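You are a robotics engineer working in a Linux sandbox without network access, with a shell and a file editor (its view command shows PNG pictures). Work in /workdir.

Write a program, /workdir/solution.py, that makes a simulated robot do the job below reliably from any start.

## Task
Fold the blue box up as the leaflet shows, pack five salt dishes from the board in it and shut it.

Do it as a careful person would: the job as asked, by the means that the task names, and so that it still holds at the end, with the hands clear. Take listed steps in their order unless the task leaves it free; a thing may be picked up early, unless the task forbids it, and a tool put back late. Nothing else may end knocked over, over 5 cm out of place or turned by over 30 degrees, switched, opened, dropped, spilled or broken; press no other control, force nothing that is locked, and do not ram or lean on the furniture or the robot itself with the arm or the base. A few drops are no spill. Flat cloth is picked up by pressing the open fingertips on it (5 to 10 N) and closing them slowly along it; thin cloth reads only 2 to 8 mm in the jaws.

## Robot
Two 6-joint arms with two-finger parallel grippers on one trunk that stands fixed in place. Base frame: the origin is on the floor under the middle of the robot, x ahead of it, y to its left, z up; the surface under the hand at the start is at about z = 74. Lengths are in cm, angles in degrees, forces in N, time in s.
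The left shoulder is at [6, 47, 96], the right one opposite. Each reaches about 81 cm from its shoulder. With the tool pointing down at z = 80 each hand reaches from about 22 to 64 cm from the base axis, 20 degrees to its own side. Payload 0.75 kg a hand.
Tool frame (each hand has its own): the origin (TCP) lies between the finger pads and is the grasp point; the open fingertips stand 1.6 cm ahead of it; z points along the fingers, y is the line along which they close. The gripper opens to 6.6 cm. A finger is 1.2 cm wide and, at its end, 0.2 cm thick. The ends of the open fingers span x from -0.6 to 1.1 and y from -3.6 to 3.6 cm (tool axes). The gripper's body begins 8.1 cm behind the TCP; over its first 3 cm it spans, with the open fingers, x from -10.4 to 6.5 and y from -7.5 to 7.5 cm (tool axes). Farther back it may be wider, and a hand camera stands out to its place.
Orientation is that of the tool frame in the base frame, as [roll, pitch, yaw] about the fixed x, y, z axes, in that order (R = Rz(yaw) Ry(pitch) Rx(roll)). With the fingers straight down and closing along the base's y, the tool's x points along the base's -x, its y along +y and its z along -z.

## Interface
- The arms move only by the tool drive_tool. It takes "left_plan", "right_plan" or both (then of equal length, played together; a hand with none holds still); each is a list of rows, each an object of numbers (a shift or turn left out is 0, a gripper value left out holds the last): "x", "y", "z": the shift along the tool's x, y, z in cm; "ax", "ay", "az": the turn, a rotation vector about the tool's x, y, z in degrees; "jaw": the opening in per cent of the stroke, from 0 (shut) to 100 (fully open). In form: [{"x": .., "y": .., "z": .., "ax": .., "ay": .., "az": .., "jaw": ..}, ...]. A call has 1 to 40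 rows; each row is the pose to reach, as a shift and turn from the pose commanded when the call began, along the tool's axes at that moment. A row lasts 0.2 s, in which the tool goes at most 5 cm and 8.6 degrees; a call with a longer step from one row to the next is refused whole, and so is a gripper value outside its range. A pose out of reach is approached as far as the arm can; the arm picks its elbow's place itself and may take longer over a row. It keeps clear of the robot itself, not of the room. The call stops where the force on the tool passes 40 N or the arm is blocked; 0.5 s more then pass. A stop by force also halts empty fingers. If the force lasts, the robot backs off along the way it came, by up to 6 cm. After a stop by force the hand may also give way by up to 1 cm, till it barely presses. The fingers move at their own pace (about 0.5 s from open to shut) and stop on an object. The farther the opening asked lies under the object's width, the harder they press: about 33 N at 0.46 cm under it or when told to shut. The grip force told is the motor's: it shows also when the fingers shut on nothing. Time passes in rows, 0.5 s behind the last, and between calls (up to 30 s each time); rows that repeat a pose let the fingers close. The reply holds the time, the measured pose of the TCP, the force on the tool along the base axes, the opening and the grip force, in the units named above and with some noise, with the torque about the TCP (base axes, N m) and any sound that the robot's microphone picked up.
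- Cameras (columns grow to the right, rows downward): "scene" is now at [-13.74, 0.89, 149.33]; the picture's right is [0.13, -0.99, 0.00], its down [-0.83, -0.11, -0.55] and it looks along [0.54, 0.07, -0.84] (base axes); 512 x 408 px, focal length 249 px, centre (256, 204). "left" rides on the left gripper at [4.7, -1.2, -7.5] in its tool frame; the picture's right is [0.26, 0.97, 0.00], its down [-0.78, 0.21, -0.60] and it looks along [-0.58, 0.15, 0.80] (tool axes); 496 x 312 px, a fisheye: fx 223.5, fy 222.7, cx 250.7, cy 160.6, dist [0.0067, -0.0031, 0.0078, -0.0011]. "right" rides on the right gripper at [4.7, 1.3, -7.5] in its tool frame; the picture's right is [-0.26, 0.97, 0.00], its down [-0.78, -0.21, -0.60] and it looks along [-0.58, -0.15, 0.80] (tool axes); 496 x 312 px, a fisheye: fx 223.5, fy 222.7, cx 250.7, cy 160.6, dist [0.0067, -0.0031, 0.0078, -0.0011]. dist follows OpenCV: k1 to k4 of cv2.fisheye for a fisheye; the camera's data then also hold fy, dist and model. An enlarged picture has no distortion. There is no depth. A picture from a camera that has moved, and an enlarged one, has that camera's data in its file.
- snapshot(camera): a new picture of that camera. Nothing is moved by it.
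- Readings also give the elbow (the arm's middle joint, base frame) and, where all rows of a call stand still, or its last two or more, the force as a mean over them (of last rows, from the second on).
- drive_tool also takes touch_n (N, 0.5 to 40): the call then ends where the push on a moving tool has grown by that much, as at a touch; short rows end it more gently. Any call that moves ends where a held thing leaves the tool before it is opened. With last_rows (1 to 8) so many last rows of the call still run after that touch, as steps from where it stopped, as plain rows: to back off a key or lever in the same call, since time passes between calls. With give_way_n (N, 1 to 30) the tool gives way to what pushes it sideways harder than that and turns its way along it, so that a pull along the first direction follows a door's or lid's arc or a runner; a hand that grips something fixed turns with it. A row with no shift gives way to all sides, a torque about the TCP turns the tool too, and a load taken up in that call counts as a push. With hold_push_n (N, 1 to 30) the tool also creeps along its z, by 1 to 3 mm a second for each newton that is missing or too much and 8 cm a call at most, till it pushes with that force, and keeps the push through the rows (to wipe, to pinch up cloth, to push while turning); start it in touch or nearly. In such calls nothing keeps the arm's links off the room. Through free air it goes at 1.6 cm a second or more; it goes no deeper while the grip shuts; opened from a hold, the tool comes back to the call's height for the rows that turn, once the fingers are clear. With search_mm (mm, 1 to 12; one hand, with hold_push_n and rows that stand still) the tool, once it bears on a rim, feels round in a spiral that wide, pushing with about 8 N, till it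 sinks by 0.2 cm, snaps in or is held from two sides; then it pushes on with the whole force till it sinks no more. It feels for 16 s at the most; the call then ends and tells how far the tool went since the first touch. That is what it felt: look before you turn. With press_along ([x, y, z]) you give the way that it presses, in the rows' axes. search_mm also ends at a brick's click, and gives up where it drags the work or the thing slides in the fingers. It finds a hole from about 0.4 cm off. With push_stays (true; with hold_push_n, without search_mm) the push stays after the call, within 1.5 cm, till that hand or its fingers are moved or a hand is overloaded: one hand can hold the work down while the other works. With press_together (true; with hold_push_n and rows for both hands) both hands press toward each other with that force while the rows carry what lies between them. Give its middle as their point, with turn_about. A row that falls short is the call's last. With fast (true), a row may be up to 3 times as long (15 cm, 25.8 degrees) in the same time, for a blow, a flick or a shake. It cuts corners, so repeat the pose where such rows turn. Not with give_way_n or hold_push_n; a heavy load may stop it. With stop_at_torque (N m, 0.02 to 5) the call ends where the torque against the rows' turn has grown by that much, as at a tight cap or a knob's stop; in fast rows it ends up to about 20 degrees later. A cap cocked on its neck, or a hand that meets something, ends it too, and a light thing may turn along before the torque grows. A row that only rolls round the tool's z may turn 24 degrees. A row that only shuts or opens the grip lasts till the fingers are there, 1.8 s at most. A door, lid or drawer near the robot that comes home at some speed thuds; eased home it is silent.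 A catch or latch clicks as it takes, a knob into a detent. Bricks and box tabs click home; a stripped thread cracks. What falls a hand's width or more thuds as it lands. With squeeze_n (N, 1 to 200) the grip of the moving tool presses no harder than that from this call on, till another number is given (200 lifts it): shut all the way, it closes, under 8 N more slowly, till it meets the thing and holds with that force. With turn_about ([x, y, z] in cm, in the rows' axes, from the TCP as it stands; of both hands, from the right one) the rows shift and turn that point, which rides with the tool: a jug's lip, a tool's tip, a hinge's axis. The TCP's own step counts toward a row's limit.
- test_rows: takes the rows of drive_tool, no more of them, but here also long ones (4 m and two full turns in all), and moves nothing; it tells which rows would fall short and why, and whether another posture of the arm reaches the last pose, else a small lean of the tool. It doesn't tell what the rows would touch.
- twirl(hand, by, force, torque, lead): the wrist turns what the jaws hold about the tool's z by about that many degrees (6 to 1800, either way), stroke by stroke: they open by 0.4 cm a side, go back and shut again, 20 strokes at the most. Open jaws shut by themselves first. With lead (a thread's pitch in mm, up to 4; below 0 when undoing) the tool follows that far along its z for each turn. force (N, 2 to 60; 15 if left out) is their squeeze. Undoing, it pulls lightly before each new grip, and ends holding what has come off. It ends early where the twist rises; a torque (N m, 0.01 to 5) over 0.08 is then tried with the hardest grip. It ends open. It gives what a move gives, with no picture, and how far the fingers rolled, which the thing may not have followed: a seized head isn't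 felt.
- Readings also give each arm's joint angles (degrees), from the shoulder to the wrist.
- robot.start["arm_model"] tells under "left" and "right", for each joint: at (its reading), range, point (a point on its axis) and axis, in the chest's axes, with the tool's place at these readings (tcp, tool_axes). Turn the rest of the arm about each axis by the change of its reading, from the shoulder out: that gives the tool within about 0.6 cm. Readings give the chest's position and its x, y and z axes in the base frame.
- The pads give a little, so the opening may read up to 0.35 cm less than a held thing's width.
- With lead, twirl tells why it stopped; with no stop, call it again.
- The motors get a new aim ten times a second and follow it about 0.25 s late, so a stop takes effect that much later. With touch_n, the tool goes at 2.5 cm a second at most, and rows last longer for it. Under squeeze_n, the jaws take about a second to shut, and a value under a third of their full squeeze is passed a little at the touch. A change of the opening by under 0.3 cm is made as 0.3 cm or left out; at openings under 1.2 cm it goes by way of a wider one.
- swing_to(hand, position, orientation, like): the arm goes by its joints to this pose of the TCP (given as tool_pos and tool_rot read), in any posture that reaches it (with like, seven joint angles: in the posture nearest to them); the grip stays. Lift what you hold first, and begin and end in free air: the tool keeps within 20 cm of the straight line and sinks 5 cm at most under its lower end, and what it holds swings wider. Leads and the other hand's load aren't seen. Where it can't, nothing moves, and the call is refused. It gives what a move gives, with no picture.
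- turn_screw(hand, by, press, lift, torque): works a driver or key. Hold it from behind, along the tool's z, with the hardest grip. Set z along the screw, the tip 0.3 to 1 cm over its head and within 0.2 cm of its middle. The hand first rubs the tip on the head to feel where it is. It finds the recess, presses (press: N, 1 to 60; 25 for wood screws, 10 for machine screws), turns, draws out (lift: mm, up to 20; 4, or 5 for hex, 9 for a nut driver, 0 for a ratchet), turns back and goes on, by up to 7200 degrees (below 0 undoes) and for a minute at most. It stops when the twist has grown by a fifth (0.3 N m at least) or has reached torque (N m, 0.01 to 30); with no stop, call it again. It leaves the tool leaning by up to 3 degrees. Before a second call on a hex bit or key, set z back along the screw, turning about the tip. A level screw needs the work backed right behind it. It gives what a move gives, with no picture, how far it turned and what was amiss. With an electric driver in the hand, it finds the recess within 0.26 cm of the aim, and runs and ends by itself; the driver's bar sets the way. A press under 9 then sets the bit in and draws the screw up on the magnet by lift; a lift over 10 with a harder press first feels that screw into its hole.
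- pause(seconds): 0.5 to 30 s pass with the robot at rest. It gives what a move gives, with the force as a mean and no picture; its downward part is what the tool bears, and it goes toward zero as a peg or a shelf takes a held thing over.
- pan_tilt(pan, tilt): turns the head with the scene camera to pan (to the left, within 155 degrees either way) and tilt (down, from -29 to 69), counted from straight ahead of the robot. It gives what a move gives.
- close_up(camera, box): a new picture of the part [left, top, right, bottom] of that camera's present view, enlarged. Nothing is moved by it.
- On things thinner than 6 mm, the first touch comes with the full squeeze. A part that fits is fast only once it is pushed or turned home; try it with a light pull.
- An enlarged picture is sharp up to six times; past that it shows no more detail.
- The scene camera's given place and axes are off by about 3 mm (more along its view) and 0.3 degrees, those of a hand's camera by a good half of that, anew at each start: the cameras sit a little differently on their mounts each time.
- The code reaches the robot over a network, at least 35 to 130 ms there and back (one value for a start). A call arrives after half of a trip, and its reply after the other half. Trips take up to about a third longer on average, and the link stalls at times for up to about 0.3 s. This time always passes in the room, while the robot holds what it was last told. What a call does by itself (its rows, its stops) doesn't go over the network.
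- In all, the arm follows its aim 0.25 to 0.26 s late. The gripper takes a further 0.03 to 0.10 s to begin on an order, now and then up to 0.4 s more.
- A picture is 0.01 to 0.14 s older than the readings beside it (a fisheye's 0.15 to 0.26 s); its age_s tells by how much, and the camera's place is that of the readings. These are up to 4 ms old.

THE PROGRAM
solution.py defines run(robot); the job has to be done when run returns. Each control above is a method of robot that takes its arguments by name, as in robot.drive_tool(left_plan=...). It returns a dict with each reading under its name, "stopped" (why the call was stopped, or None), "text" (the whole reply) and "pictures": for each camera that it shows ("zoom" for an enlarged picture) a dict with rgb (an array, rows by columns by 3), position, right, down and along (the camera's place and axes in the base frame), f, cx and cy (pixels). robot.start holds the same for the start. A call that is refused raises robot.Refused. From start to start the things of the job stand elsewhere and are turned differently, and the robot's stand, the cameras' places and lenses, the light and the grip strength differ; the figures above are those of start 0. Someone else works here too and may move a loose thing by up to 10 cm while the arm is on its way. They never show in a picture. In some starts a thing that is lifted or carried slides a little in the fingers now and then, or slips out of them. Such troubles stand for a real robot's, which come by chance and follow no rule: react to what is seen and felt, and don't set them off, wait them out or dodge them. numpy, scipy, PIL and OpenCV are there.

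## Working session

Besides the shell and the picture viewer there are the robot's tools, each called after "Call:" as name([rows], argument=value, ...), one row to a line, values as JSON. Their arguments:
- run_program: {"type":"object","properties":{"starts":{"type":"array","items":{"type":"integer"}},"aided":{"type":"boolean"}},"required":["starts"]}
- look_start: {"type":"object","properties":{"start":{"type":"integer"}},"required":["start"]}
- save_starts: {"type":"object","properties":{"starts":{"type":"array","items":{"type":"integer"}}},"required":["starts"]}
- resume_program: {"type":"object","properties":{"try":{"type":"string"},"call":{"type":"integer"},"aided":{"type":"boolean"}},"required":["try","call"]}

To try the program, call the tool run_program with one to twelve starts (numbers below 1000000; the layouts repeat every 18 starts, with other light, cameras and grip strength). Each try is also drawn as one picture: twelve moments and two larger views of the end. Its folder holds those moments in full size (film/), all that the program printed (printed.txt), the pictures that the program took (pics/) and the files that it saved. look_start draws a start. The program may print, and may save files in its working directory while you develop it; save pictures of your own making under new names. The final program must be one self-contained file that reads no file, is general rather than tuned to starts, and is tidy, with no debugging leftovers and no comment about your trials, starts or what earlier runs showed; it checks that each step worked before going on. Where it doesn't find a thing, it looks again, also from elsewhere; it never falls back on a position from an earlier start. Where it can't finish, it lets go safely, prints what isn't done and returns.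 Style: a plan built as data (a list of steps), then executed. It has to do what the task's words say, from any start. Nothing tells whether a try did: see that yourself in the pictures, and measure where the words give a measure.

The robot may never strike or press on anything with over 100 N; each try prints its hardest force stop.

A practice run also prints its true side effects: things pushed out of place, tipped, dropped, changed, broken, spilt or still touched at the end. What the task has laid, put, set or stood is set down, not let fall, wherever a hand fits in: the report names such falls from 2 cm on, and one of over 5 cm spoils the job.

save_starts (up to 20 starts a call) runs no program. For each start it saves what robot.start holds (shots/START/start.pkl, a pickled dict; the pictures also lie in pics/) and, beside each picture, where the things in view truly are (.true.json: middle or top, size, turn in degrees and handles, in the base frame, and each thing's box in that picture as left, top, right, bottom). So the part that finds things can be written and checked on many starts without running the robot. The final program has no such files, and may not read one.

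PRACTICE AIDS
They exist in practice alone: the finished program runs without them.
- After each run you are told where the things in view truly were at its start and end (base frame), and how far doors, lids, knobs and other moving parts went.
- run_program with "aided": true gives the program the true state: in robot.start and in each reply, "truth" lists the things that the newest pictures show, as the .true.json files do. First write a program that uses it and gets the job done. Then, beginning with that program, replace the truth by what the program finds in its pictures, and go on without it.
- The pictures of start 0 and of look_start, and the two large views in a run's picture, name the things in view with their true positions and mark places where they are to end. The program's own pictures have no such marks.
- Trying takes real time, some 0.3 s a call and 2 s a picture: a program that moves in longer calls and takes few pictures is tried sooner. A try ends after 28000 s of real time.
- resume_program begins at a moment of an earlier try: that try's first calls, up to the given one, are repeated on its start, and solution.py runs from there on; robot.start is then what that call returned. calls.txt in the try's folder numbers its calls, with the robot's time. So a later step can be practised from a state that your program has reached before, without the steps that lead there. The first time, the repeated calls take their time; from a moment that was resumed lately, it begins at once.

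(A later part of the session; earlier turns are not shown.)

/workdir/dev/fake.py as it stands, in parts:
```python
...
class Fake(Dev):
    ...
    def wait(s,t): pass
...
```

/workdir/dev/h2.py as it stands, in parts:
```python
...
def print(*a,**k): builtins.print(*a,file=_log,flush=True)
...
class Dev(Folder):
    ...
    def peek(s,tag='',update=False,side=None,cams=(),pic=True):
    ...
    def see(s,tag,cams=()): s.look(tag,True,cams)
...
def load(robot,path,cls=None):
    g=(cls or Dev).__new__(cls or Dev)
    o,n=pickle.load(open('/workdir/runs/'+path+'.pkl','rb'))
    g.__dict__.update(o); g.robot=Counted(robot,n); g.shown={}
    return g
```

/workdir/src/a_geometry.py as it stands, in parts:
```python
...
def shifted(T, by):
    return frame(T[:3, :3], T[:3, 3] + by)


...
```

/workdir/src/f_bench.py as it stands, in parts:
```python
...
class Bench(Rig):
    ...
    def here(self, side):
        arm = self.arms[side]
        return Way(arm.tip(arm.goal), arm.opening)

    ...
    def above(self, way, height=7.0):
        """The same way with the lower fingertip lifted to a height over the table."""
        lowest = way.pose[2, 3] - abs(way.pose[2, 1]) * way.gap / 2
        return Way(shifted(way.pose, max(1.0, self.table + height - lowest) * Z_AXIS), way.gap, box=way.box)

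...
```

```bash
cd /workdir; cat src/g_folds.py; cat dev/h2.py dev/fake.py dev/sheet.py dev/lib.py; cat solution.py
```

```text
FLAP = ("front", "top", "inner")


class Folder(Bench):
    """The folds of the leaflet."""

    def floor_spots(self, side, xs, nearest):
        """Places on the floor for a holding hand, from `nearest` back toward its own side."""
        s = SIGN[side]
        return [(x, y) for y in np.arange(nearest, 9.1 * s, 3.0 * s) for x in xs]

    def drag(self, goal):
        """Slide the flat blank to a new place under two fingertips."""
        poses = [blend(self.box.pose, goal, t) for t in np.linspace(0, 1, 5)]

        def slide(heading, lean):
            press = self.pressing(3.0, 0, heading, lean, 0, STROKE, [self.box], ("floor",))
            hold = inverse(self.box.pose) @ press.work[0].pose
            ways = [Way(pose @ hold, STROKE, box=Box(pose, self.box.angles)) for pose in poses]
            return press._replace(work=ways, leave=[self.above(ways[-1])])

        stroke = slide(*self.choose("right", slide, product((0, 30, 60, -30), (0, 12))))
        self.press("right", stroke, 8.0)
        pull = 3.0 * unit(goal[:3, 3] - self.box.pose[:3, 3]) - 8.0 * Z_AXIS
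        self.go("right", [way._replace(force=pull) for way in stroke.work[1:]], speed=4, mode=PRESSING)
        self.holding["right"], self.box = None, stroke.work[-1].box
        self.go("right", stroke.leave, mode=PRESSING)

    def peel_side(self, force=5.0):
        """Push a fingertip against the right side's edge and lift the edge by friction."""
        name, out = "right side", -self.box.pose[:3, 1]

        def edge(bank, x, lean, level=0.1):
            R = self.box.hand(0, lean, bank)

            def way(angle, off, up=0.0, push=0.0):
                box = self.box.folded({name: angle})
                panel = box.frames()[name]
                point = apply(panel, (x, -SIDE_TOP - off, level)) + up * Z_AXIS
                return Way(frame(R, point + R[:, 1] * STROKE / 2), STROKE, push * panel[:3, 1], box)

            start = self.box.angles[name]
            lift = [way(start + (45 - start) * t, -0.15 - 0.15 * t, push=force) for t in np.linspace(0, 1, 10)]
            return Stroke([self.above(way(start, 0.5)), way(start, 0.4, 0.7)],
                          [way(start, 0.4, -0.25), way(start, 0.3), way(start, -0.05)] + lift,
                          [way(45, 0), way(45, 1.3), self.above(way(45, 1.3), 5)],
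                          (name, "right front ear", "right back ear"))

        variant = self.choose("right", edge, product((45, 40, 35), (0, 3, -3), (0, -10, 10)))
        self.hold_for("right", edge(*variant), self.floor_spots("left", (0,), -1.0))
        self.look()
        stroke = edge(*variant)
        self.travel("right", stroke.enter[0])
        self.go("right", stroke.enter[1:], settle=2)
        landed = self.go("right", stroke.work[:1], speed=2, mode=PRESSING)[2] - 0.25
        stroke = edge(*variant, 0.12 + landed)
        self.go("right", stroke.work[1:3], speed=2, mode=PRESSING)
        self.go("right", stroke.work[3:4], speed=2, mode=PRESSING)
        for way in stroke.work[4:]:
            self.go("right", [way], speed=2, mode=LOADED)
        self.wait(4)
        self.check("right")
        self.go("right", stroke.leave, speed=5, mode=PRESSING)

    def fold_side(self, side, peak=170, wait=8):
        """Bend a side wall well past where it is to stand, since it springs back."""
        s, name = SIGN[side], side + " side"

        def overbend(bank, heading, x, gap=2.4):
            R, start = self.box.hand(heading, 0, -s * bank), self.box.angles[name]

            def way(angle, off=0.0):
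                return self.finger_way(self.box.folded({name: angle}), name, (x, s * (HALF_Y + 3.0)), R, s, gap, off)

            first = way(start, 0.4)
            first = first._replace(pose=shifted(first.pose, 1.5 * s * self.box.pose[:3, 1]))
            back = [way(angle) for angle in np.linspace(peak, 0.58 * peak, 6)[1:]] + [way(0.5 * peak, 0.8)]
            return Stroke([self.above(first), first],
                          [way(start, 0.3)] + [way(t) for t in np.linspace(start + 5, peak, int((peak - start) / 9))],
                          back + [self.above(back[-1])], (name, side + " front ear", side + " back ear"))

        variant = self.choose(side, overbend, product((30, 24, 36), (0, -12, 12), (0, -3, 3)))
        self.hold_for(side, overbend(*variant), self.floor_spots(OTHER[side], (0,), 1.0 * s))
        self.look()
        self.perform(side, overbend(*variant), wait)

    def fold_ear(self, side, end):
        """Pinch an ear from above and swing it in by the wrist, well past square."""
        s, e, name = SIGN[side], {"front": -1, "back": 1}[end], f"{side} {end} ear"

        def ear(heading, lean):
            start, wall = self.box.angles[name], self.box.angles[side + " side"]
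            spot, turn = (e * (EAR_X + 3.0), s * (HALF_Y + 2.2), CARD / 2), rot((-90 * s, 0, 0)) @ hand(heading, lean)

            def way(angle, gap=0.0):
                box = self.box.folded({name: angle, side + " side": np.interp(angle, (start, start + 30), (wall, 89))})
                R = box.folded({name: max(angle, 0)}).frames()[name][:3, :3] @ turn
                return Way(frame(R, apply(box.frames()[name], spot)), gap, box=box)

            around, shut, done = way(start, 3.0), max(start, 0), way(90, 2.0)
            return Stroke([self.above(around, 7.5), self.above(around, 4.8), around],
                          [way((start + shut) / 2, 1.8)] + [way(shut)] * 4 + [way(t) for t in np.linspace(shut + 8, 150, 16)],
                          [way(t) for t in np.linspace(140, 90, 6)] + [done, self.above(done, 7.5)],
                          (name, side + " side"))

        variant = self.choose("right", ear, product((0, 180), (0,)))
        self.park("left")
        self.look()
        self.perform("right", ear(*variant), 7)

    def pin_for(self, stroke, name, spots):
        """The left hand's shut fingertips hold a panel on the table, close to its crease."""
        other = arm_cloud(self.arms["right"], all_ways(stroke))
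        boxes = [way.box for way in stroke.work[::-3]]

        def pin(spot, turn, lean, bank):
            heading = self.bearing("left", self.box.at(*spot, 0)) + turn
            return self.pressing(*spot, heading, lean, bank, 0.0, boxes, (name, "floor"))

        variant = self.choose("left", pin, product(spots, (0, -25, 25, -50), (12, 24, 36), (0, 12, -12)), other)
        self.press("left", pin(*variant), 16.0)

    def crease_by_lever(self, name):
        """Start a crease of the floor: the left hand pins the panel, the right one lifts the floor by the right side."""
        x, share, pins = {"left side": (2.5, 1.0, [(x, HALF_Y + 1.2) for x in (2, 0, 4)]),
                          "front": (2.8, 0.6, [(-HALF_X - 1.2, y) for y in (1, 4, 6)]),
                          "back": (-2.8, 0.6, [(HALF_X + 1.2, y) for y in (1, 4, 6)])}[name]

        def lever(angle, lean):
            wall = self.box.frames()["right side"] @ frame(p=(x, -HALF_Y - 1.2, CARD / 2))
            grip = inverse(self.box.pose) @ wall @ frame(rot((90, 0, 0)) @ hand(0, -np.sign(x) * lean))

            def way(tip, gap=0.0):
                box = self.box.tipped(name, tip)
                R = (self.box.tipped(name, share * tip).pose @ grip)[:3, :3]
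                return Way(frame(R, box.at(*grip[:3, 3])), gap, box=box)

            around = way(0, 2.5)
            over = around._replace(pose=around.pose @ frame(p=(0, 0, -3.8)))
            return Stroke([self.above(over, 9), over, around], [way(t) for t in np.linspace(0, angle, 9)],
                          [around, over, self.above(over, 9)], ("right side", "floor"))

        variant = self.choose("right", lever, product((50, 44), (15, 5, -5, 25) if share < 1 else (0, -12, 12)))
        self.pin_for(lever(*variant), name, pins)
        self.look()
        stroke = lever(*variant)
        self.travel("right", stroke.enter[0])
        self.go("right", stroke.enter[1:2], settle=1)
        self.go("right", stroke.enter[2:], speed=5)
        self.go("right", stroke.work[:1], mode=PRESSING, dwell=2)
        self.go("right", stroke.work[1:], speed=6, mode=LOADED)
        self.wait(6)
        self.check("right")
        self.go("right", stroke.work[:3:-1], speed=10, mode=LOADED)
        self.let_go("left")
        self.go("right", stroke.work[3::-1], speed=8, mode=LOADED)
        self.go("right", stroke.leave, mode=PRESSING)

    def raise_front(self):
        def under_flap(x, bank, heading, lean):
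            R, start = self.box.hand(heading, lean, bank), vec(*[self.box.angles[name] for name in FLAP])
            name, y = ("inner", -11.3) if x < -TOP_END else ("front", -11.8)

            def way(t, off=0.0):
                box = self.box.folded(dict(zip(FLAP, start + t * (vec(90, 7, 5) * (1, x < -TOP_END, x < -TOP_END) - start))))
                return self.finger_way(box, name, (x, y), R, -1, off=off)

            def beside(way):
                return way._replace(pose=shifted(way.pose, -2.6 * self.box.pose[:3, 1]))

            first, back = way(0, 0.3), [way(t) for t in (0.85, 0.7, 0.55)] + [way(0.42, 0.2)]
            return Stroke([self.above(beside(first)), beside(first)], [first] + [way(t) for t in np.linspace(0.08, 1, 10)],
                          back + [beside(back[-1]), self.above(beside(back[-1]), 9)], FLAP)

        variant = self.choose("right", under_flap, product((-12.4, -11.5, -9.4), (30, 24), (10, 25, 40), (0, -12, -24)))
        self.hold_for("right", under_flap(*variant), self.floor_spots("left", (4.5,), 3.0), touched=("floor", "back"))
        self.look()
        self.perform("right", under_flap(*variant), 5)

    def roll_front(self):
        """One finger rolls the inner wall over the ears, the other backs the front wall; then they pinch."""
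        def roll(y, lean, heading):
            s, start = np.sign(heading), [self.box.angles[name] for name in FLAP]
            shapes = [(*start, 0), (90, 8, 5, 20), (91, 45, 8, 22), (91, 90, 12, 5), (90, 100, 32, 0), (90, 100, 58, 0),
                      (90, 92, 82, 0)]

            def way(t, off=0.0):
                *angles, tilt = [np.interp(t, range(len(shapes)), values) for values in zip(*shapes)]
                box = self.box.folded(dict(zip(FLAP, angles)))
                pose = self.finger_way(box, "inner", (-13.2, y), box.hand(heading, s * lean, -s * tilt), -s, 0.0, off).pose
                spare = np.interp(t, (3, 4), (0.8, 0.17))
                gap = max(0.0, apply(inverse(box.pose), pose[:3, 3])[0] + HALF_X + spare)
                return Way(pose @ frame(p=(0, s * gap / 2, 0)), gap, box=box)

            first, last = way(0, 0.8), way(6)
            opened = last._replace(gap=3.0)
            return Stroke([self.above(first, 11), first],
                          [way(t) for t in np.linspace(0.25, 6, 24)] + [last._replace(gap=0.3)] * 4,
                          [opened, self.above(opened, 10)], FLAP)

        variant = self.choose("right", roll, product((-6, -3), (5, 15), (90, -90)))
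        self.hold_for("right", roll(*variant), self.floor_spots("left", (4.5,), 3.0), touched=("floor", "back"))
        self.look()
        self.perform("right", roll(*variant), 2)


exec(open('/workdir/dev/lib.py').read())
import builtins,os
_log=open('log.txt','w')
def print(*a,**k): builtins.print(*a,file=_log,flush=True)
class Counted:
    def __init__(s,robot,n=0): s.r=robot;s.n=n;s.start=robot.start;s.Refused=robot.Refused
    def __getattr__(s,k):
        f=getattr(s.r,k)
        def call(**kw):
            s.n+=1; r=f(**kw)
            extra=[l for l in r['text'].split('\n') if k in('drive_tool','pause') and not l.startswith(("time_s","left_","right_","chest","head","left joints","right joints","stops so far","stopped in"))]
            if extra or r['stopped']: print('NOTE',s.n,(r['stopped'] or '')[:90],extra)
            return r
        return call
TN={'front wall':'front','wall top':'top','inner wall':'inner','back wall':'back','left lid wing':'left wing','right lid wing':'right wing','lid flap':'tuck'}
def short(n): return ''.join(w[0] for w in n.split()) if ' ' in n else n
def things(r):
    T=r['truth']; return T['things'] if isinstance(T,dict) else T
_k=[0]
class Dev(Folder):
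    cams=('scene',); mag=3.5; focus=(2,0,2)
    def note(s,*w): print('  ',*[('%.1f %s'%(x[0],np.round(np.hstack(x[1]),1)) if isinstance(x,tuple) else x) for x in w])
    def save(s,name=None):
        d={k:v for k,v in s.__dict__.items() if k!='robot'}; pickle.dump((d,s.robot.n),open((name or 'c%d'%s.robot.n)+'.pkl','wb'))
    def zoom(s,P,mag):
        v=s.scene; u=v.project(np.array(P,float)); w,h=256/mag,204/mag; u=np.clip(u,(w,h),(512-w,408-h))
        r=s.robot.close_up(camera='scene',box=[int(u[0]-w),int(u[1]-h),int(u[0]+w),int(u[1]+h)]); p=r['pictures']['zoom']
        return View(p,camera_frame(p)@nudge(s.scene_error)),r
    def peek(s,tag='',update=False,side=None,cams=(),pic=True):
        v,r=s.zoom(s.box.at(*s.focus),s.mag); T={t['name']:t for t in things(r)}
        for c in cams:
            r=s.robot.snapshot(camera=c); T.update({t['name']:t for t in things(r)})
        if pic:
            _k[0]+=1; im=v.rgb[:,:,::-1].copy(); cv2.putText(im,'[%d] %s'%(s.robot.n,tag),(5,20),0,0.6,(0,0,255),2); cv2.imwrite('p%02d.png'%_k[0],im)
        A={TN.get(n[9:],n[9:]):t['now'] for n,t in T.items() if 'now' in t}; b=T.get('blue box')
        txt='[%d] %s %s | %s'%(s.robot.n,tag,'%s %d tilt %d'%(b['centre'][:2],b['yaw']+90,b['tilt']) if b else '',' '.join('%s=%.0f'%(short(n),A[n]) for n in CREASES if n in A and abs(A[n])>1.5 and abs(A[n]-s.shown.get(n,0))>1.5))
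        s.shown.update(A)
        if side: a=s.arms[side]; txt+=' tip %s F %s gap %.2f'%(apply(inverse(s.box.pose),a.tip()[:3,3]),a.force.round(),a.gap)
        print(txt)
        if update:
            s.box=s.box.folded(A); P=[];Q=[]
            for n,t in T.items():
                loc={'':(0,0),'left side':(0,HALF_Y),'right side':(0,-HALF_Y),'front':(-HALF_X,0),'back':(HALF_X,0)}.get(TN.get(n[9:],n[9:])) if n.startswith('blue box') else None
                if loc is not None: P.append(loc); Q.append((t.get('pivot') or t['centre'])[:2])
            if len(P)>=3:
                P=np.array(P,float);Q=np.array(Q);a=P-P.mean(0);b=Q-Q.mean(0)
                R=rot_z(np.degrees(np.arctan2((a[:,0]*b[:,1]-a[:,1]*b[:,0]).sum(),(a*b).sum()))); p=Q.mean(0)-R[:2,:2]@P.mean(0)
                if not hasattr(s,'fudge'): s.fudge=s.box.pose[:2,3]-p
                s.box.pose=frame(R,(*(p+s.fudge),s.table))
        s.save()
    def look(s,tag='look',pic=False,cams=()): s.peek(tag,True,pic=pic,cams=cams)
    def see(s,tag,cams=()): s.look(tag,True,cams)
    every=0; watch=FLAP
    def check(s,side): s.peek('held',side=side)
    pics=True
    def perform(g,side,stroke,wait,speed=4.0):
        if not g.every: return super().perform(side,stroke,wait,speed)
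        g.travel(side,stroke.enter[0]); g.go(side,stroke.enter[1:],settle=1)
        def part(ways,every):
            for k in range(0,len(ways),every):
                w=ways[k:k+every]; g.go(side,w,speed=speed,mode=LOADED); g.peek('%s'%np.round([w[-1].box.angles[n] for n in g.watch]),side=side,cams=g.extra)
        part(stroke.work,g.every); g.wait(wait)
        if g.every_out: part(stroke.leave,g.every_out)
        else: g.go(side,stroke.leave,speed=8,mode=LOADED)
    every_out=0; extra=()
def true_things(start,easel):
    t=truth_of(start); P=[]
    for d in t['dishes']: P+=[(d[0]+2.05*cosd(a),d[1]+2.05*sind(a),z) for a in range(0,360,24) for z in (76.4,77.6)]
    if 'board' in t: P+=list(apply(frame(rot_z(t['board']['yaw']),t['board']['centre']),block(-8,8,-12.5,12.5,0.59,0.6,1.0)))
    a,b=np.array(easel,float); n=unit(vec((b-a)[1],-(b-a)[0])); n*=np.sign(n[0])
    P+=[(*(p+n*0.25*h),74+h) for p in np.linspace(a,b,24) for h in np.arange(0,40,1.5)]
    return np.array(P)
def load(robot,path,cls=None):
    g=(cls or Dev).__new__(cls or Dev)
    o,n=pickle.load(open('/workdir/runs/'+path+'.pkl','rb'))
    g.__dict__.update(o); g.robot=Counted(robot,n); g.shown={}
    return g
"""runs steps against a perfect robot with no physics, to try the planning"""
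import sys,os; sys.path.insert(0,'/workdir/dev'); os.chdir('/tmp')
import h2
from h2 import *
h2._log=sys.stdout
class Fake(Dev):
    def drive(s,side,track,mode):
        a=s.arms[side]; path,gaps,forces=zip(*track); aims=a.aims(path,forces); rows,_=plan_rows(a,aims,gaps); assert len(rows)<=40
        a.command,a.opening,a.push,a.joints,a.gap=a.tool(aims[-1]),gaps[-1],forces[-1],path[-1],gaps[-1]; s.calls+=1; s.rows+=len(rows); return len(track)
    def wait(s,t): pass
    def peek(s,*a,**k): pass
class NoRobot: start=None; Refused=None
def fake(path):
    g=load(NoRobot,path,Fake); g.calls=g.rows=0; return g
exec(open('/workdir/dev/why.py').read())
exec(open('/workdir/dev/lib.py').read())
import glob
run=sorted(glob.glob('/workdir/runs/*'))[-1] if len(sys.argv)<2 or sys.argv[1]=='-' else '/workdir/runs/'+sys.argv[1]
f=sorted(glob.glob(run+'/p[0-9]*.png'))
if len(sys.argv)>2: f=[f[int(i)-1] for i in sys.argv[2].split(',')]
if not f: cv2.imwrite('/workdir/v/a.png',np.zeros((8,8,3),np.uint8))
if f: cv2.imwrite('/workdir/v/a.png',sheet([cv2.imread(x) for x in f],4 if len(f)>6 else 3,0.75 if len(f)>6 else 0.9))
print(run); print(open(run+'/log.txt').read()[-6000:])
import glob as _g
for _f in sorted(_g.glob('/workdir/src/[a-y]_*.py')): exec(compile(open(_f).read(),_f,'exec'))
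import pickle, json, sys, time
np.set_printoptions(suppress=True,precision=2,linewidth=200)
def sheet(ims,cols,scale=1.0):
    h=max(i.shape[0] for i in ims); w=max(i.shape[1] for i in ims)
    rows=(len(ims)+cols-1)//cols
    o=np.zeros((rows*h,cols*w,3),np.uint8)
    for k,i in enumerate(ims):
        o[k//cols*h:k//cols*h+i.shape[0],k%cols*w:k%cols*w+i.shape[1]]=i
    if scale!=1: o=cv2.resize(o,None,fx=scale,fy=scale,interpolation=cv2.INTER_AREA if scale<1 else cv2.INTER_CUBIC)
    return o
def truth_of(s):
    th={'dishes':[]}
    for c in ['scene','left','right']:
        for t in json.load(open(f'/workdir/shots/{s}/pics/000_{c}.true.json'))['things']:
            if t['name']=='salt dish':
                if t['centre'] not in th['dishes']: th['dishes'].append(t['centre'])
            else: th[t['name']]=t
    return th
def start_of(s): return pickle.load(open(f'/workdir/shots/{s}/start.pkl','rb'))
import sys; sys.path.insert(0,'/workdir/dev')
from h2 import *
def run(robot):
    g=load(robot,'052_start8/c178')
    g.drag(frame(rot_z(5),(36.5,-18,g.table))); g.look('dragged')
    g.crease_by_lever('front'); g.look('levered',cams=('right',))
    g.raise_front(); g.see('raised',('right',)); g.every=3
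    g.roll_front(); g.see('rolled',('right',))
```

```bash
cd /workdir; cat src/d_vision.py; cat dev/why.py; python3 dev/sheet.py 053_start8 | tail -40; ls runs/053_start8 | head -80
```

```text
# ---------------------------------------------------------------- pictures

class View:
    """A picture with its camera's true frame (columns: right, down, along)."""

    def __init__(self, picture, pose):
        self.pose, self.rgb = pose, picture["rgb"]
        self.focal = vec(picture["f"], picture.get("fy", picture["f"]))
        self.centre = vec(picture["cx"], picture["cy"])
        self.dist = picture["dist"] if picture.get("model") == "fisheye" else None
        self.colour = self.rgb.astype(np.float32)
        self.blue = self.colour[..., 2] - self.colour[..., 0]
        self.hue = self.blue / (self.colour[..., 2] + self.colour[..., 0] + 12)

    def project(self, points, pose=None):
        local = apply(inverse(self.pose if pose is None else pose), points)
        if self.dist is None:
            return self.centre + self.focal * local[..., :2] / np.maximum(local[..., 2:], 1e-3)
        r = np.maximum(np.linalg.norm(local[..., :2], axis=-1, keepdims=True), 1e-9)
        t = np.arctan2(r, local[..., 2:])
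        bent = t * (1 + sum(k * t ** (2 * i + 2) for i, k in enumerate(self.dist)))
        return self.centre + self.focal * local[..., :2] * bent / r

    def rays(self, pixels):
        m = (np.asarray(pixels, float) - self.centre) / self.focal
        if self.dist is None:
            local = np.concatenate([m, np.ones_like(m[..., :1])], -1)
        else:
            bent = t = np.maximum(np.linalg.norm(m, axis=-1, keepdims=True), 1e-9)
            for _ in range(4):
                t = bent / (1 + sum(k * t ** (2 * i + 2) for i, k in enumerate(self.dist)))
            local = np.concatenate([m / bent * np.sin(t), np.cos(t)], -1)
        return unit(local @ self.pose[:3, :3].T)

    def on_level(self, pixels, z):
        rays, eye = self.rays(pixels), self.pose[:3, 3]
        return eye + rays * (z - eye[2]) / np.minimum(rays[..., 2:], -1e-3)

    def holds(self, pixels, margin=3):
        size = vec(*self.rgb.shape[1::-1])
        ok = np.all((pixels > margin) & (pixels < size - margin), axis=-1)
        if self.dist is not None:
            ok &= np.linalg.norm((pixels - self.centre) / self.focal, axis=-1) < 1.05
        return ok

    @staticmethod
    def sample(layer, pixels):
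        return map_coordinates(layer, [pixels[..., 1] - 0.5, pixels[..., 0] - 0.5], order=1, mode="nearest")


def outline_samples(spacing=0.4):
    """Points along every panel's outline on the flat blank: panel, point, direction of the edge, way out."""
    rows = []
    for k, (_, _, _, outline) in enumerate(PANELS.values()):
        corners = np.array(outline, float)
        for a, b in zip(corners, np.roll(corners, -1, 0)):
            length, along = np.linalg.norm(b - a), unit(b - a)
            out = vec(-along[1], along[0])
            if cv2.pointPolygonTest(corners.astype(np.float32), tuple((a + b) / 2 + 0.02 * out), False) > 0:
                out = -out
            if length > 0.7:
                count = int(length / spacing)
                for t in 0.2 + (length - 0.4) * (np.arange(count) + 0.5) / count:
                    rows.append([k, *(a + t * along), CARD / 2, *along, 0, *out, 0])
    rows = np.array(rows)
    return rows[:, 0].astype(int), rows[:, 1:4], rows[:, 4:7], rows[:, 7:10]


EDGE_PANEL, EDGE_POINT, EDGE_ALONG, EDGE_OUT = outline_samples()


def cast(frames, eye, rays):
    """How far each ray runs to each panel; infinite where it misses."""
    depth = np.full((len(frames), len(rays)), np.inf)
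    for k, T in enumerate(frames):
        origin, way = apply(inverse(T), eye), rays @ T[:3, :3]
        for level in (0.0, CARD):
            t = (level - origin[2]) / np.where(np.abs(way[:, 2]) < 1e-9, 1e-9, way[:, 2])
            cell = np.floor(np.clip((origin[:2] + t[:, None] * way[:, :2] + (17, 19)) * GRID, 0,
                                    np.array(PANEL_MASKS.shape[1:]) - 1)).astype(int)
            hit = (t > 0) & PANEL_MASKS[k, cell[:, 0], cell[:, 1]]
            depth[k] = np.where(hit, np.minimum(depth[k], t), depth[k])
    return depth


def place(frames, panel, points):
    return np.einsum("nij,nj->ni", frames[panel, :3, :3], points) + frames[panel, :3, 3]


def visible_edges(box, view):
    """The box's edge points that the view shows: panel, point on the blank, pixel, the way out in the picture,
    and the panel seen behind (-1 for none)."""
    frames, eye = np.array(list(box.frames().values())), view.pose[:3, 3]
    turn = frames[EDGE_PANEL, :3, :3]
    to_eye = np.einsum("nji,nj->ni", turn, eye - place(frames, EDGE_PANEL, EDGE_POINT))
    face = np.sign(to_eye[:, 2])
    points = EDGE_POINT + np.outer(np.where((to_eye * EDGE_OUT).sum(1) > 0, -face, face), Z_AXIS) * CARD / 2
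    world = place(frames, EDGE_PANEL, points)
    pixels = view.project(world)
    along = unit(view.project(place(frames, EDGE_PANEL, points + 0.02 * EDGE_ALONG)) - pixels)
    normal = np.c_[-along[:, 1], along[:, 0]]
    inward = view.project(place(frames, EDGE_PANEL, EDGE_POINT - 0.3 * EDGE_OUT)) - pixels
    normal *= -np.sign((inward * normal).sum(1))[:, None]
    keep = np.flatnonzero(view.holds(pixels) & ((world - eye) @ view.pose[:3, 2] > 1))
    panel, points, pixels, normal = EDGE_PANEL[keep], points[keep], pixels[keep], normal[keep]
    distance = np.linalg.norm(world[keep] - eye, axis=1)
    depth = cast(frames, eye, view.rays(np.r_[pixels - normal, pixels + 2.5 * normal]))
    before, behind = depth[:, :len(keep)], depth[:, len(keep):]
    before[panel, np.arange(len(keep))] = np.inf
    seen = (before.min(0) > distance - 0.35) & (behind.min(0) > distance - 0.6)
    behind = np.where(np.isinf(behind.min(0)), -1, behind.argmin(0))
    return panel[seen], points[seen], pixels[seen], normal[seen], behind[seen]


def match_outline(box, view, reach):
    """Where the box's outline against the background lies in the picture, within `reach` pixels of the model's."""
    panel, points, pixels, normal, behind = visible_edges(box, view)
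    free = behind < 0
    panel, points, pixels, normal = panel[free], points[free], pixels[free], normal[free]
    steps = np.arange(-reach, reach + 0.1, 0.5)
    line = pixels[:, None] + normal[:, None] * steps[None, :, None]
    n = normal[:, None]
    drop = view.sample(view.blue, line - n) - view.sample(view.blue, line + n)
    drop *= (view.sample(view.hue, line - 2.5 * n) > 0.1) & (view.sample(view.hue, line + 2.5 * n) < -0.05)
    drop *= view.holds(line)
    best = (drop * (1 - 0.3 * np.abs(steps) / reach)).argmax(1)
    peak = drop[np.arange(len(best)), best]
    weight = np.clip(drop - 0.6 * peak[:, None], 0, None) * (np.abs(steps - steps[best][:, None]) < 2.5)
    shift = (weight * steps).sum(1) / np.maximum(weight.sum(1), 1e-9)
    found = peak > 22
    return panel[found], points[found], (pixels + normal * shift[:, None])[found], normal[found]


def misfit(box, view, match, pose=None):
    panel, points, target, normal = match
    world = place(np.array(list(box.frames().values())), panel, points)
    return ((view.project(world, pose) - target) * normal).sum(1)


def locate_camera(box, view, reaches=(30, 20, 12, 7, 4, 3)):
    """Correct the view's frame so that the box's outline fits. Returns the matched edge points."""
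    for reach in reaches:
        match = match_outline(box, view, reach)
        if len(match[0]) < 30:
            return None
        fit = least_squares(lambda x: np.r_[misfit(box, view, match, view.pose @ nudge(x)), 0.2 * x],
                            np.zeros(6), loss="soft_l1", f_scale=0.3 + reach / 10, max_nfev=15)
        view.pose = view.pose @ nudge(fit.x)
    good = np.abs(misfit(box, view, match)) < 0.8
    return tuple(m[good] for m in match) if good.sum() >= 60 and good.mean() > 0.7 else None


def find_blank(view, table):
    """The flat blank's pose, roughly, by matching its shape on the table."""
    cell = 0.5
    x, y = np.meshgrid(np.arange(0, 85, cell), np.arange(-75, 45, cell), indexing="ij")
    pixels = view.project(np.stack([x, y, np.full_like(x, table + CARD)], -1))
    hue = view.sample(view.hue, pixels)
    bright = view.sample(view.colour.max(2), pixels) > 70
    evidence = (((hue > 0.13) * 1.0 - (hue < -0.08)) * bright * view.holds(pixels)).astype(np.float32)
    shape, best = PANEL_MASKS.any(0), (0.0, None)
    u, v = np.meshgrid(*[np.arange(-30, 30, cell)] * 2, indexing="ij")
    padded = cv2.copyMakeBorder(evidence, 60, 60, 60, 60, cv2.BORDER_CONSTANT, value=0)
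    for yaw in np.arange(-90, 90, 2.0):
        i = np.clip((cosd(yaw) * u + sind(yaw) * v + 17) * GRID, 0, shape.shape[0] - 1).astype(int)
        j = np.clip((cosd(yaw) * v - sind(yaw) * u + 19) * GRID, 0, shape.shape[1] - 1).astype(int)
        inside = shape[i, j].astype(np.float32)
        template = 2 * inside - cv2.dilate(inside, np.ones((7, 7)))
        score = cv2.matchTemplate(padded, template, cv2.TM_CCORR) / inside.sum()
        i, j = np.unravel_index(score.argmax(), score.shape)
        if score[i, j] > best[0]:
            best = score[i, j], frame(rot_z(yaw), (i * cell, j * cell - 75, table))
    return Box(best[1]) if best[0] > 0.45 else None


def calibrate(box, arms, scene_error, shots):
    """Fit the blank's place, the arms' joint offsets and the cameras' mounts to pictures of the flat blank.
    A shot is (side or None for the scene camera, readings or the given camera frame, view, match)."""
    def unpack(x):
        for k, side in enumerate(SIDES):
            arms[side].offset, arms[side].mount = x[10 + 12 * k:16 + 12 * k], x[16 + 12 * k:22 + 12 * k]
        return Box(box.pose @ frame(rot_z(x[3]), x[:3])), x[4:10]

    weights = []
    for _, _, view, match in shots:
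        slope = np.array([misfit(box, view, match, view.pose @ nudge(d)) - misfit(box, view, match)
                          for d in 0.01 * np.eye(6)]) / 0.01
        spread = np.linalg.inv(slope @ slope.T + 1e-3 * np.eye(6)) * 0.7 ** 2
        weights.append(np.linalg.inv(np.linalg.cholesky(spread + np.diag([0.03] * 3 + [0.08] * 3) ** 2)))
    prior = np.r_[50, 50, 0.15, 50, 0.3, 0.3, 0.5, [0.3] * 3, np.tile([1.5, 1, 1.5, 4, 4, 4] + [0.18] * 6, 2)]

    def errors(x):
        moved, error = unpack(x)
        out = []
        for (side, given, view, _), weight in zip(shots, weights):
            eye = given @ nudge(error) if side is None else arms[side].eye(given)
            step = inverse(inverse(box.pose) @ view.pose) @ inverse(moved.pose) @ eye
            out.append(weight @ np.r_[step[:3, 3], rotvec(step[:3, :3])])
        return np.r_[np.concatenate(out), x / prior]

    fit = least_squares(errors, np.zeros(34), loss="soft_l1", f_scale=2.0, x_scale=np.minimum(prior, 1))
    moved, scene_error[:] = unpack(fit.x)
    return moved, np.sqrt((fit.fun[:6 * len(shots)].reshape(-1, 6) ** 2).mean(1))


def why(g,side,ways,other=None,touched=()):
    arm=g.arms[side]
    for k,way in enumerate(ways):
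        q=arm.joints_for(way.pose)
        if q is None: print(k,'no IK'); continue
        limbs, points = arm.limbs(q), apply(way.pose, hand_points(way.gap))
        d=dict(ease=1.5*arm.ease(q),plate=np.maximum(points[:, 0] - PLATE_EDGE, points[:, 2] - PLATE_TOP).min() - 0.7,table=points[-len(BODY):, 2].min() - g.table)
        d['things']=np.min(hand_distance(way.pose, way.gap, g.things))
        if other is not None:
            d['other']=np.min(hand_distance(way.pose, way.gap, other[0])); d['olimb']=np.min(hand_distance(way.pose, way.gap, other[1])) - LINK_RADIUS
        if way.box is not None:
            card, meant = way.box.points(touched); fingers, body = hand_distance(way.pose, way.gap, card)
            d['body']=body.min(); d['fing']=fingers[~meant].min()+(1.0 if touched else 0)
        bad={k:round(float(v),1) for k,v in d.items() if v<1}
        if bad: print(k,q.round(),bad)
class Spy(Exception): pass
def spy(g,fn,*a,variants=None,nth=0):
    """show why the nth choose of a step fails"""
    real=g.choose; n=[0]
    def choose(side,make,vs,other=None):
        if n[0]<nth: n[0]+=1; return real(side,make,vs,other)
        vs=list(vs)
        for v in (variants or vs[:1]):
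            s=make(*v); print('variant',v); why(g,side,all_ways(s),other,s.touched)
        raise Spy
    g.choose=choose
    try: fn(*a)
    except Spy: pass
    del g.choose
/workdir/runs/053_start8
   right slide 1.5 [0 0]
[185] dragged [36.8, -18.0] 5 tilt 0 | ls=88 lfe=86 lbe=84 rs=90 rfe=87 rbe=86
   right lever 1.5 [50 -5]
   left pin 0.5 [-7.3  4.   0.  24.   0. ]
[191] look [36.8, -18.0] 5 tilt 0 | 
[199] held [34.6, -18.5] 2 tilt 41 | front=41 tip [ -1.81 -13.57   7.08] F [ 10.   7. -12.] gap 0.21
[205] levered [37.1, -18.0] 5 tilt 0 | front=21 rs=90
   right under_flap 1.5 [-12.4  30.   10.  -12. ]
   left holder 1.2 [  4.5   6.  -25.   36. ]
[209] look [37.0, -17.9] 5 tilt 0 | 
[215] held [36.9, -17.7] 4 tilt 1 | front=87 top=4 inner=3 lfe=89 rfe=89 tip [-7.73 -8.87  8.05] F [-11.  -5.   0.] gap 6.59
[218] raised [36.9, -17.7] 4 tilt 0 | front=48 lfe=86 rfe=88
   right roll 1.4 [-6  5 90]
   left holder 1.0 [  4.5   9.  -25.   36. ]
[223] look [36.7, -17.6] 4 tilt 0 | 
[228] [80.  6.  4.] [36.7, -17.6] 4 tilt 0 | front=80 top=4 lfe=88 tip [-7.52 -6.21  7.2 ] F [-3. -2. -8.] gap 0.00
[230] [90. 26.  6.] [36.9, -17.6] 5 tilt 0 | front=91 top=14 inner=11 ls=86 lfe=98 rfe=98 tip [-5.89 -6.08  6.5 ] F [-14.  -9.  10.] gap 2.25
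[232] [91. 56.  9.] [37.3, -17.8] 7 tilt 0 | top=39 inner=12 ls=83 lfe=103 rfe=113 tip [-5.   -6.11  5.3 ] F [-10.  -9.  10.] gap 3.63
[234] [91. 90. 12.] [37.3, -17.8] 7 tilt 0 | top=63 inner=27 lfe=101 rfe=106 tip [-4.53 -6.06  4.16] F [-10. -12.  19.] gap 3.95
[236] [90. 98. 27.] [37.3, -17.8] 7 tilt 0 | top=55 inner=76 lfe=94 rfe=92 tip [-4.53 -6.02  2.97] F [-6. -8. 16.] gap 3.17
[238] [ 90. 100.  45.] [37.3, -17.7] 7 tilt 0 | front=88 top=57 inner=93 lfe=89 rfe=89 tip [-4.59 -5.95  2.1 ] F [ 9.  4. 15.] gap 2.42
NOTE 239 stopped in row 3 (right hand): the held thing left the tool; the commanded pose is now the []
[242] [90. 98. 64.] [36.5, -17.5] 4 tilt 0 | inner=106 ls=86 tip [-5.7  -5.93  1.5 ] F [ 12.  11. -12.] gap 1.81
NOTE 243 stopped in row 3 (right hand): the held thing left the tool; the commanded pose is now the []
[246] [90. 92. 82.] [36.4, -17.5] 4 tilt 0 | top=55 inner=118 tip [-6.13 -6.17  1.26] F [-4. -5.  7.] gap 1.24
[248] [90. 92. 82.] [36.4, -17.5] 4 tilt 0 | top=58 inner=121 tip [-6.17 -6.15  1.22] F [  3.   0. -13.] gap 0.86
[250] [90. 92. 82.] [36.4, -17.5] 4 tilt 0 |  tip [-6.13 -6.17  1.24] F [  1.   1. -12.] gap 0.84
[254] rolled [36.6, -17.6] 4 tilt 0 | front=52 top=31 inner=70 lfe=86 rfe=88

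c185.pkl
c191.pkl
c199.pkl
c205.pkl
c209.pkl
c215.pkl
c218.pkl
c223.pkl
c228.pkl
c230.pkl
c232.pkl
c234.pkl
c236.pkl
c238.pkl
c242.pkl
c246.pkl
c248.pkl
c250.pkl
c254.pkl
calls.txt
film
film.png
log.txt
p01.png
p02.png
p03.png
p04.png
p05.png
p06.png
p07.png
p08.png
p09.png
p10.png
p11.png
p12.png
p13.png
p14.png
pics
printed.txt
solution.py
```

View /workdir/v/leaf.png

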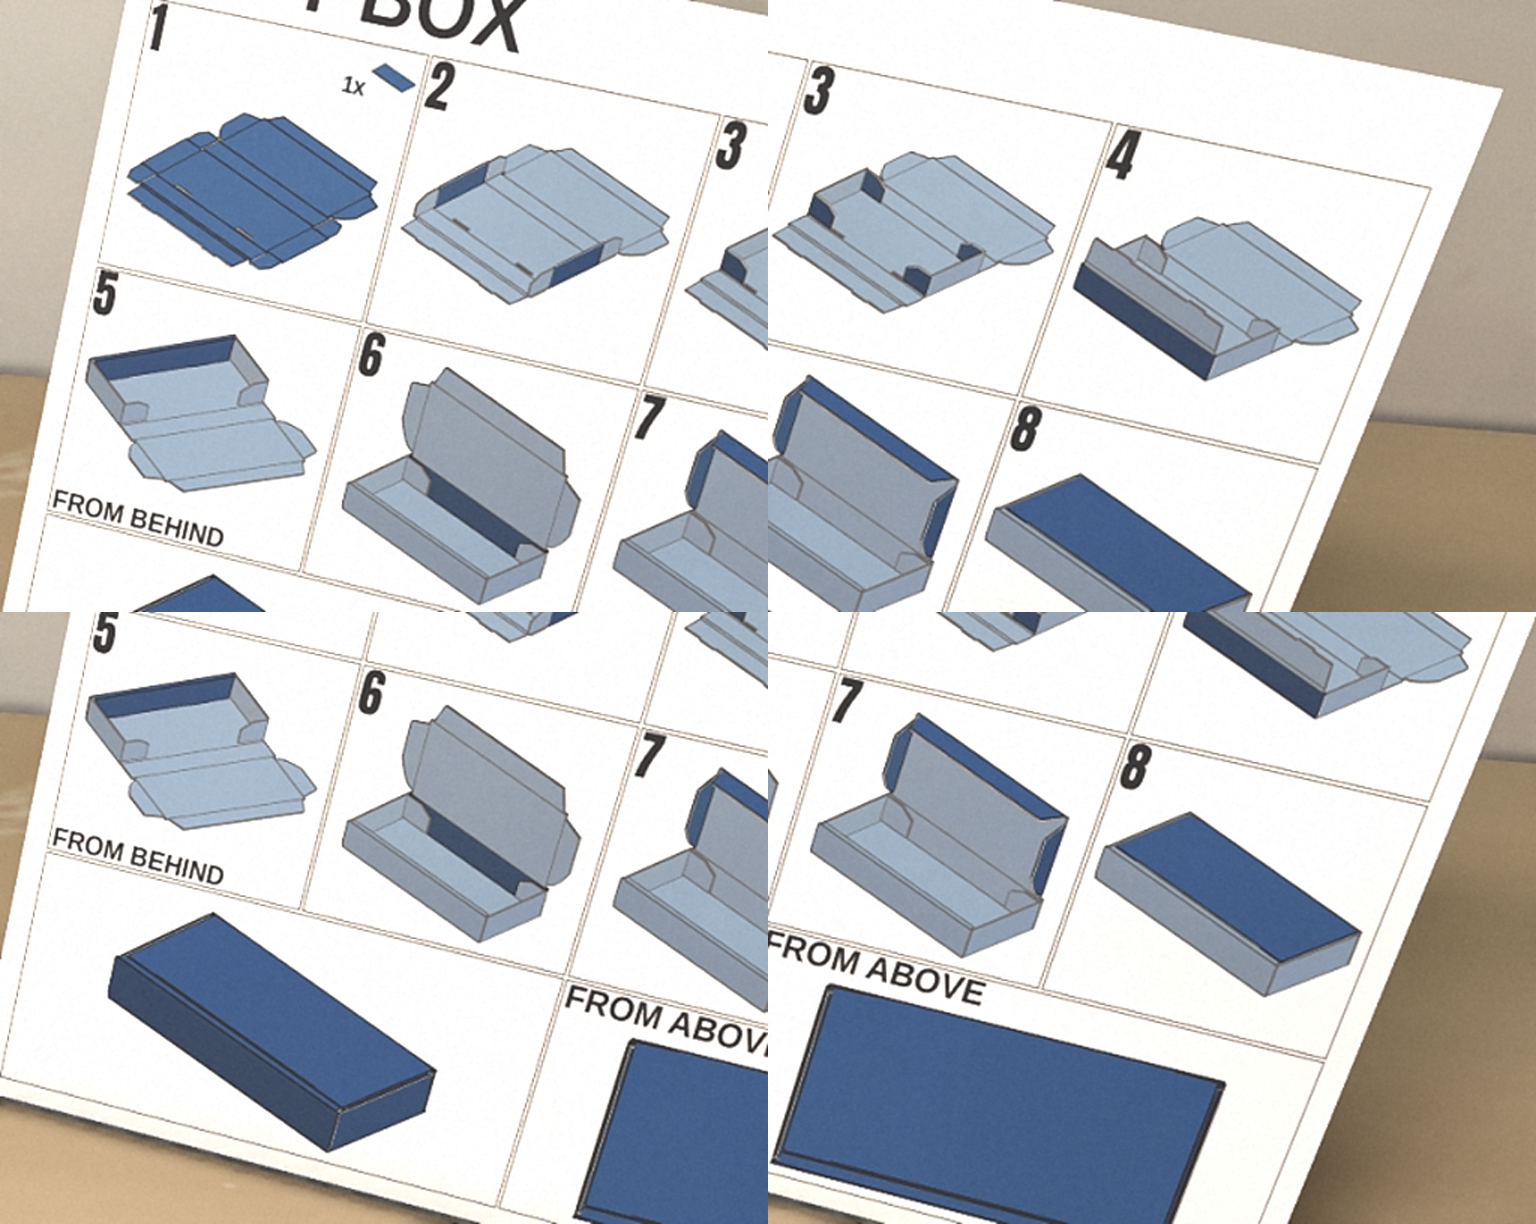

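View /workdir/v/a.png

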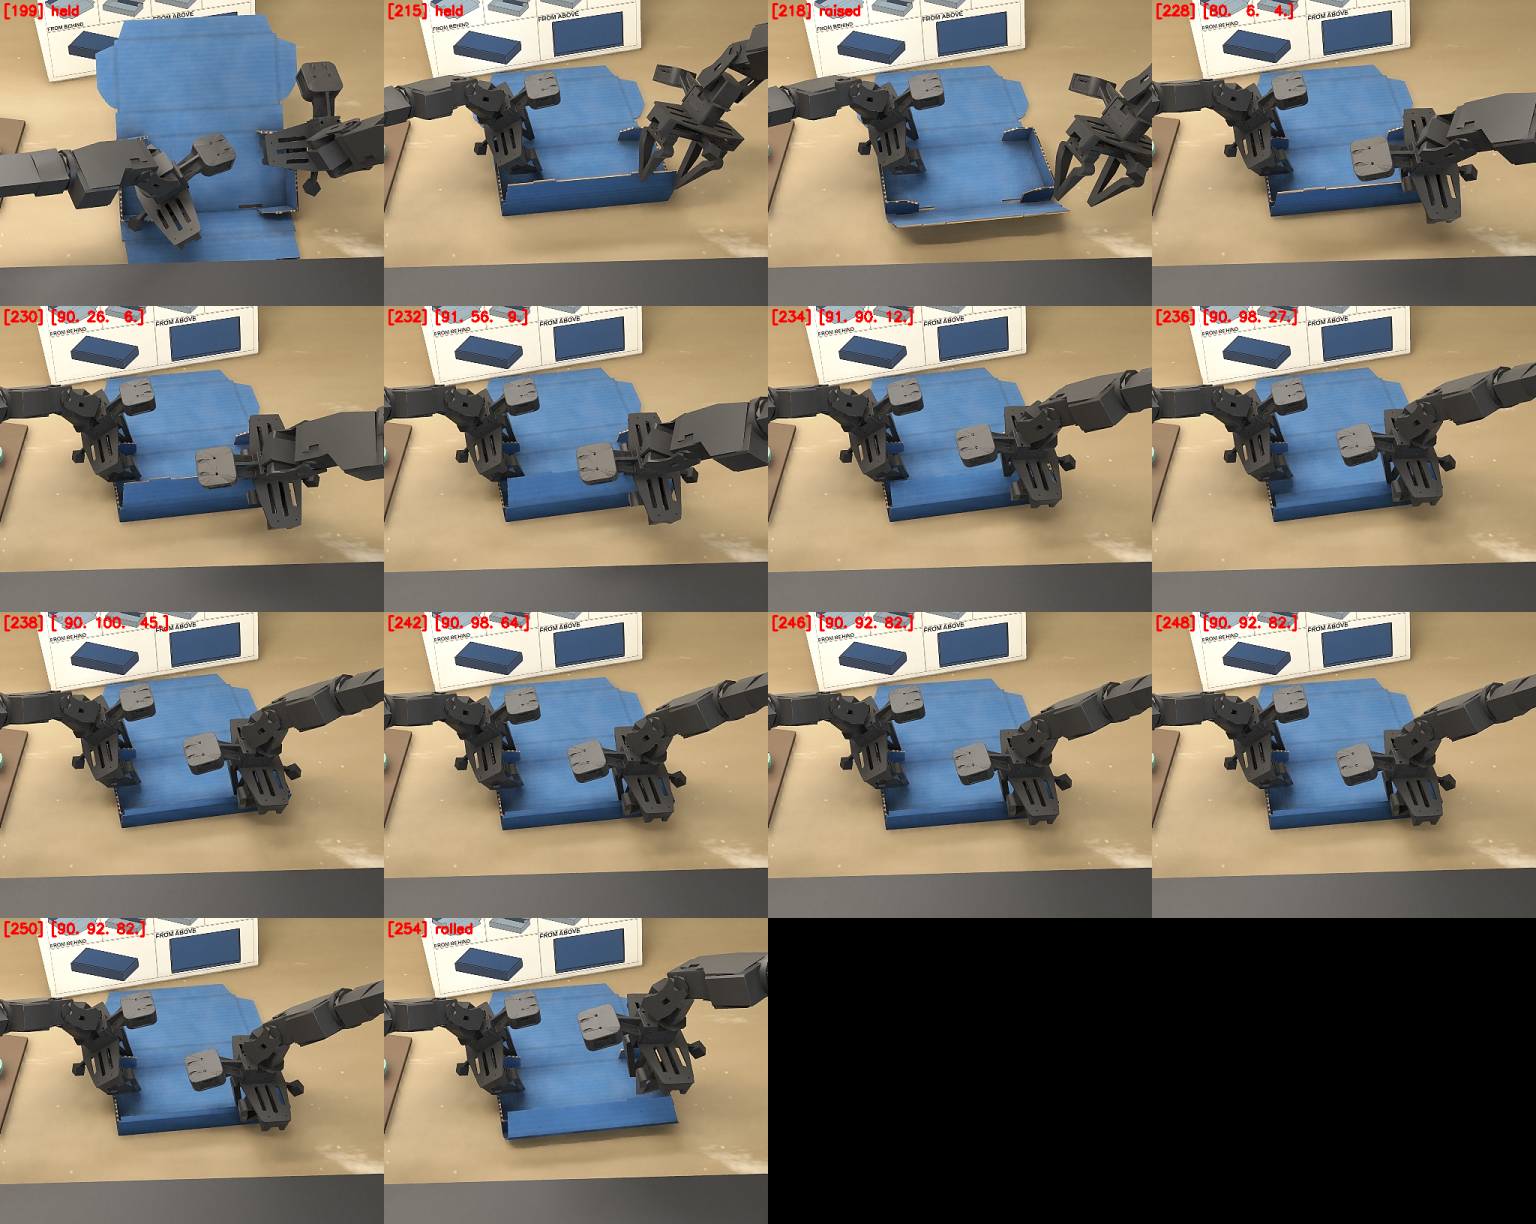

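```bash
cd /workdir; cat > solution.py <<'E'
import sys; sys.path.insert(0,'/workdir/dev')
from h2 import *
def run(robot):
    g=load(robot,'053_start8/c250'); g.focus=(-4,0,2); g.mag=5
    h=g.here('right')
    for dz,f in ((0.3,8),(0.6,16),(0.8,24)):
        g.go('right',[Way(shifted(h.pose,-dz*Z_AXIS),0.0,-f*Z_AXIS)],speed=2,mode=PRESSING,dwell=2); g.peek('down %.1f'%dz,side='right'); print([l for l in g.heard.split('\n') if 'click' in l or 'sound' in l])
    g.wait(2)
    g.go('right',[Way(h.pose,3.0)],mode=PRESSING); g.peek('open',side='right')
    g.go('right',[g.above(Way(h.pose,3.0),10)]); g.see('up',('right',))
E
tail -3 runs/053_start8/calls.txt
```

```text
252 475.7 s drive_tool
253 475.7 s close_up
254 475.7 s snapshot
```

Call:
resume_program(try="053_start8", call=250, aided=true)

```text
start 8: the program ran to its end; ended at 481 s after 12 calls; force stops 0; side effects: gift box back is still touched; gift box left side is still touched; picture: runs/054_start8/film.png
truly, at the start (base frame, cm): blue box middle [35.4, -13.8, 74.1], turned -86.0 degrees; salt dish middle [46.4, 22.6, 76.4], turned -100.0 degrees; blue box inside top [35.6, -13.8, 74.3], turned -86.0 degrees; salt dish middle [33.2, 17.3, 76.4], turned -100.0 degrees; salt dish middle [38.5, 24.0, 76.4], turned -100.0 degrees; salt dish middle [41.1, 15.8, 76.4], turned -100.0 degrees; salt dish middle [30.6, 25.5, 76.4], turned -100.0 degrees; board middle [37.8, 20.3, 74.6], turned -100.0 degrees; blue box left side middle [34.2, 1.3, 74.1], turned to 0.0 degrees (shut 90.0, open 0.0); blue box left back ear middle [42.3, 1.9, 74.1], turned to 0.0 degrees (shut 90.0, open 0.0); blue box left front ear middle [26.0, 0.6, 74.1], turned to 0.0 degrees (shut 90.0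, open 0.0); blue box back wall middle [43.5, -13.1, 74.1], turned to -0.0 degrees (shut 90.0, open 0.0); blue box front wall middle [27.3, -14.4, 74.1], turned to -0.0 degrees (shut 90.0, open 0.0); blue box wall top middle [25.0, -14.6, 74.1], turned to -0.0 degrees (shut 90.0, open 0.0); blue box inner wall middle [22.8, -14.8, 74.1], turned to 0.0 degrees (shut 90.0, open 0.0); blue box left lid wing middle [50.3, 1.6, 74.1], turned to 0.0 degrees (shut 90.0, open 0.0)
truly, at the end (base frame, cm): blue box middle [36.5, -17.6, 74.1], turned -86.0 degrees; salt dish middle [46.4, 22.6, 76.4], turned -100.0 degrees; blue box inside top [36.7, -17.6, 74.3], turned -86.0 degrees; salt dish middle [33.2, 17.3, 76.4], turned -100.0 degrees; salt dish middle [38.5, 24.0, 76.4], turned -100.0 degrees; salt dish middle [41.1, 15.8, 76.4], turned -100.0 degrees; salt dish middle [30.6, 25.5, 76.4], turned -100.0 degrees; blue box left back ear middle [41.7, -6.1, 76.2], turned to 83.7 degrees (shut 90.0, open 0.0); blue box left side middle [35.5, -4.4, 76.1], turned to 86.0 degrees (shut 90.0, open 0.0); blue box inner wall middle [29.6, -18.1, 78.7], turned to 70.1 degrees (shut 90.0, open 0.0); blue box back wall middle [44.6, -17.0, 74.1], turned to 0.1 degrees (shut 90.0, open 0.0); blue box left front ear middle [29.7, -7.2, 76.3], turned to 86.5 degrees (shut 90.0, open 0.0); blue box wall top middle [28.0, -18.3, 77.6], turned to 32.0 degrees (shut 90.0, open 0.0); blue box right front ear middle [31.4, -28.8, 76.1], turned to 87.6 degrees (shut 90.0, open 0.0); blue box front wall middle [29.2, -18.2, 75.7], turned to 52.1 degrees (shut 90.0, open 0.0); blue box left lid wing middle [51.4, -2.3, 74.2], turned to 1.2 degrees (shut 90.0, open 0.0)
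truly, parts that move: blue box left side turns from 90 (shut) to 0 (open) degrees: 0 at the start, 0 to 88.2 on the way, 86 at the end; blue box left back ear turns from 90 (shut) to 0 (open) degrees: 0 at the start, 0 to 83.9 on the way, 83.7 at the end; blue box left front ear turns from 90 (shut) to 0 (open) degrees: 0 at the start, 0 to 103.1 on the way, 86.5 at the end; blue box back wall turns from 90 (shut) to 0 (open) degrees: -0 at the start, -0.4 to 1.1 on the way, 0.1 at the end; blue box front wall turns from 90 (shut) to 0 (open) degrees: -0 at the start, -0 to 91.8 on the way, 52.1 at the end; blue box wall top turns from 90 (shut) to 0 (open) degrees: -0 at the start, -0 to 63.4 on the way, 32 at the end; blue box inner wall turns from 90 (shut) to 0 (open) degrees: 0 at the start, 0 to 121.1 on the way, 70.1 at the end; blue box left lid wing turns from 90 (shut) to 0 (open) degrees: 0 at the start, 0 to 1.3 on the way, 1.2 at the end
```

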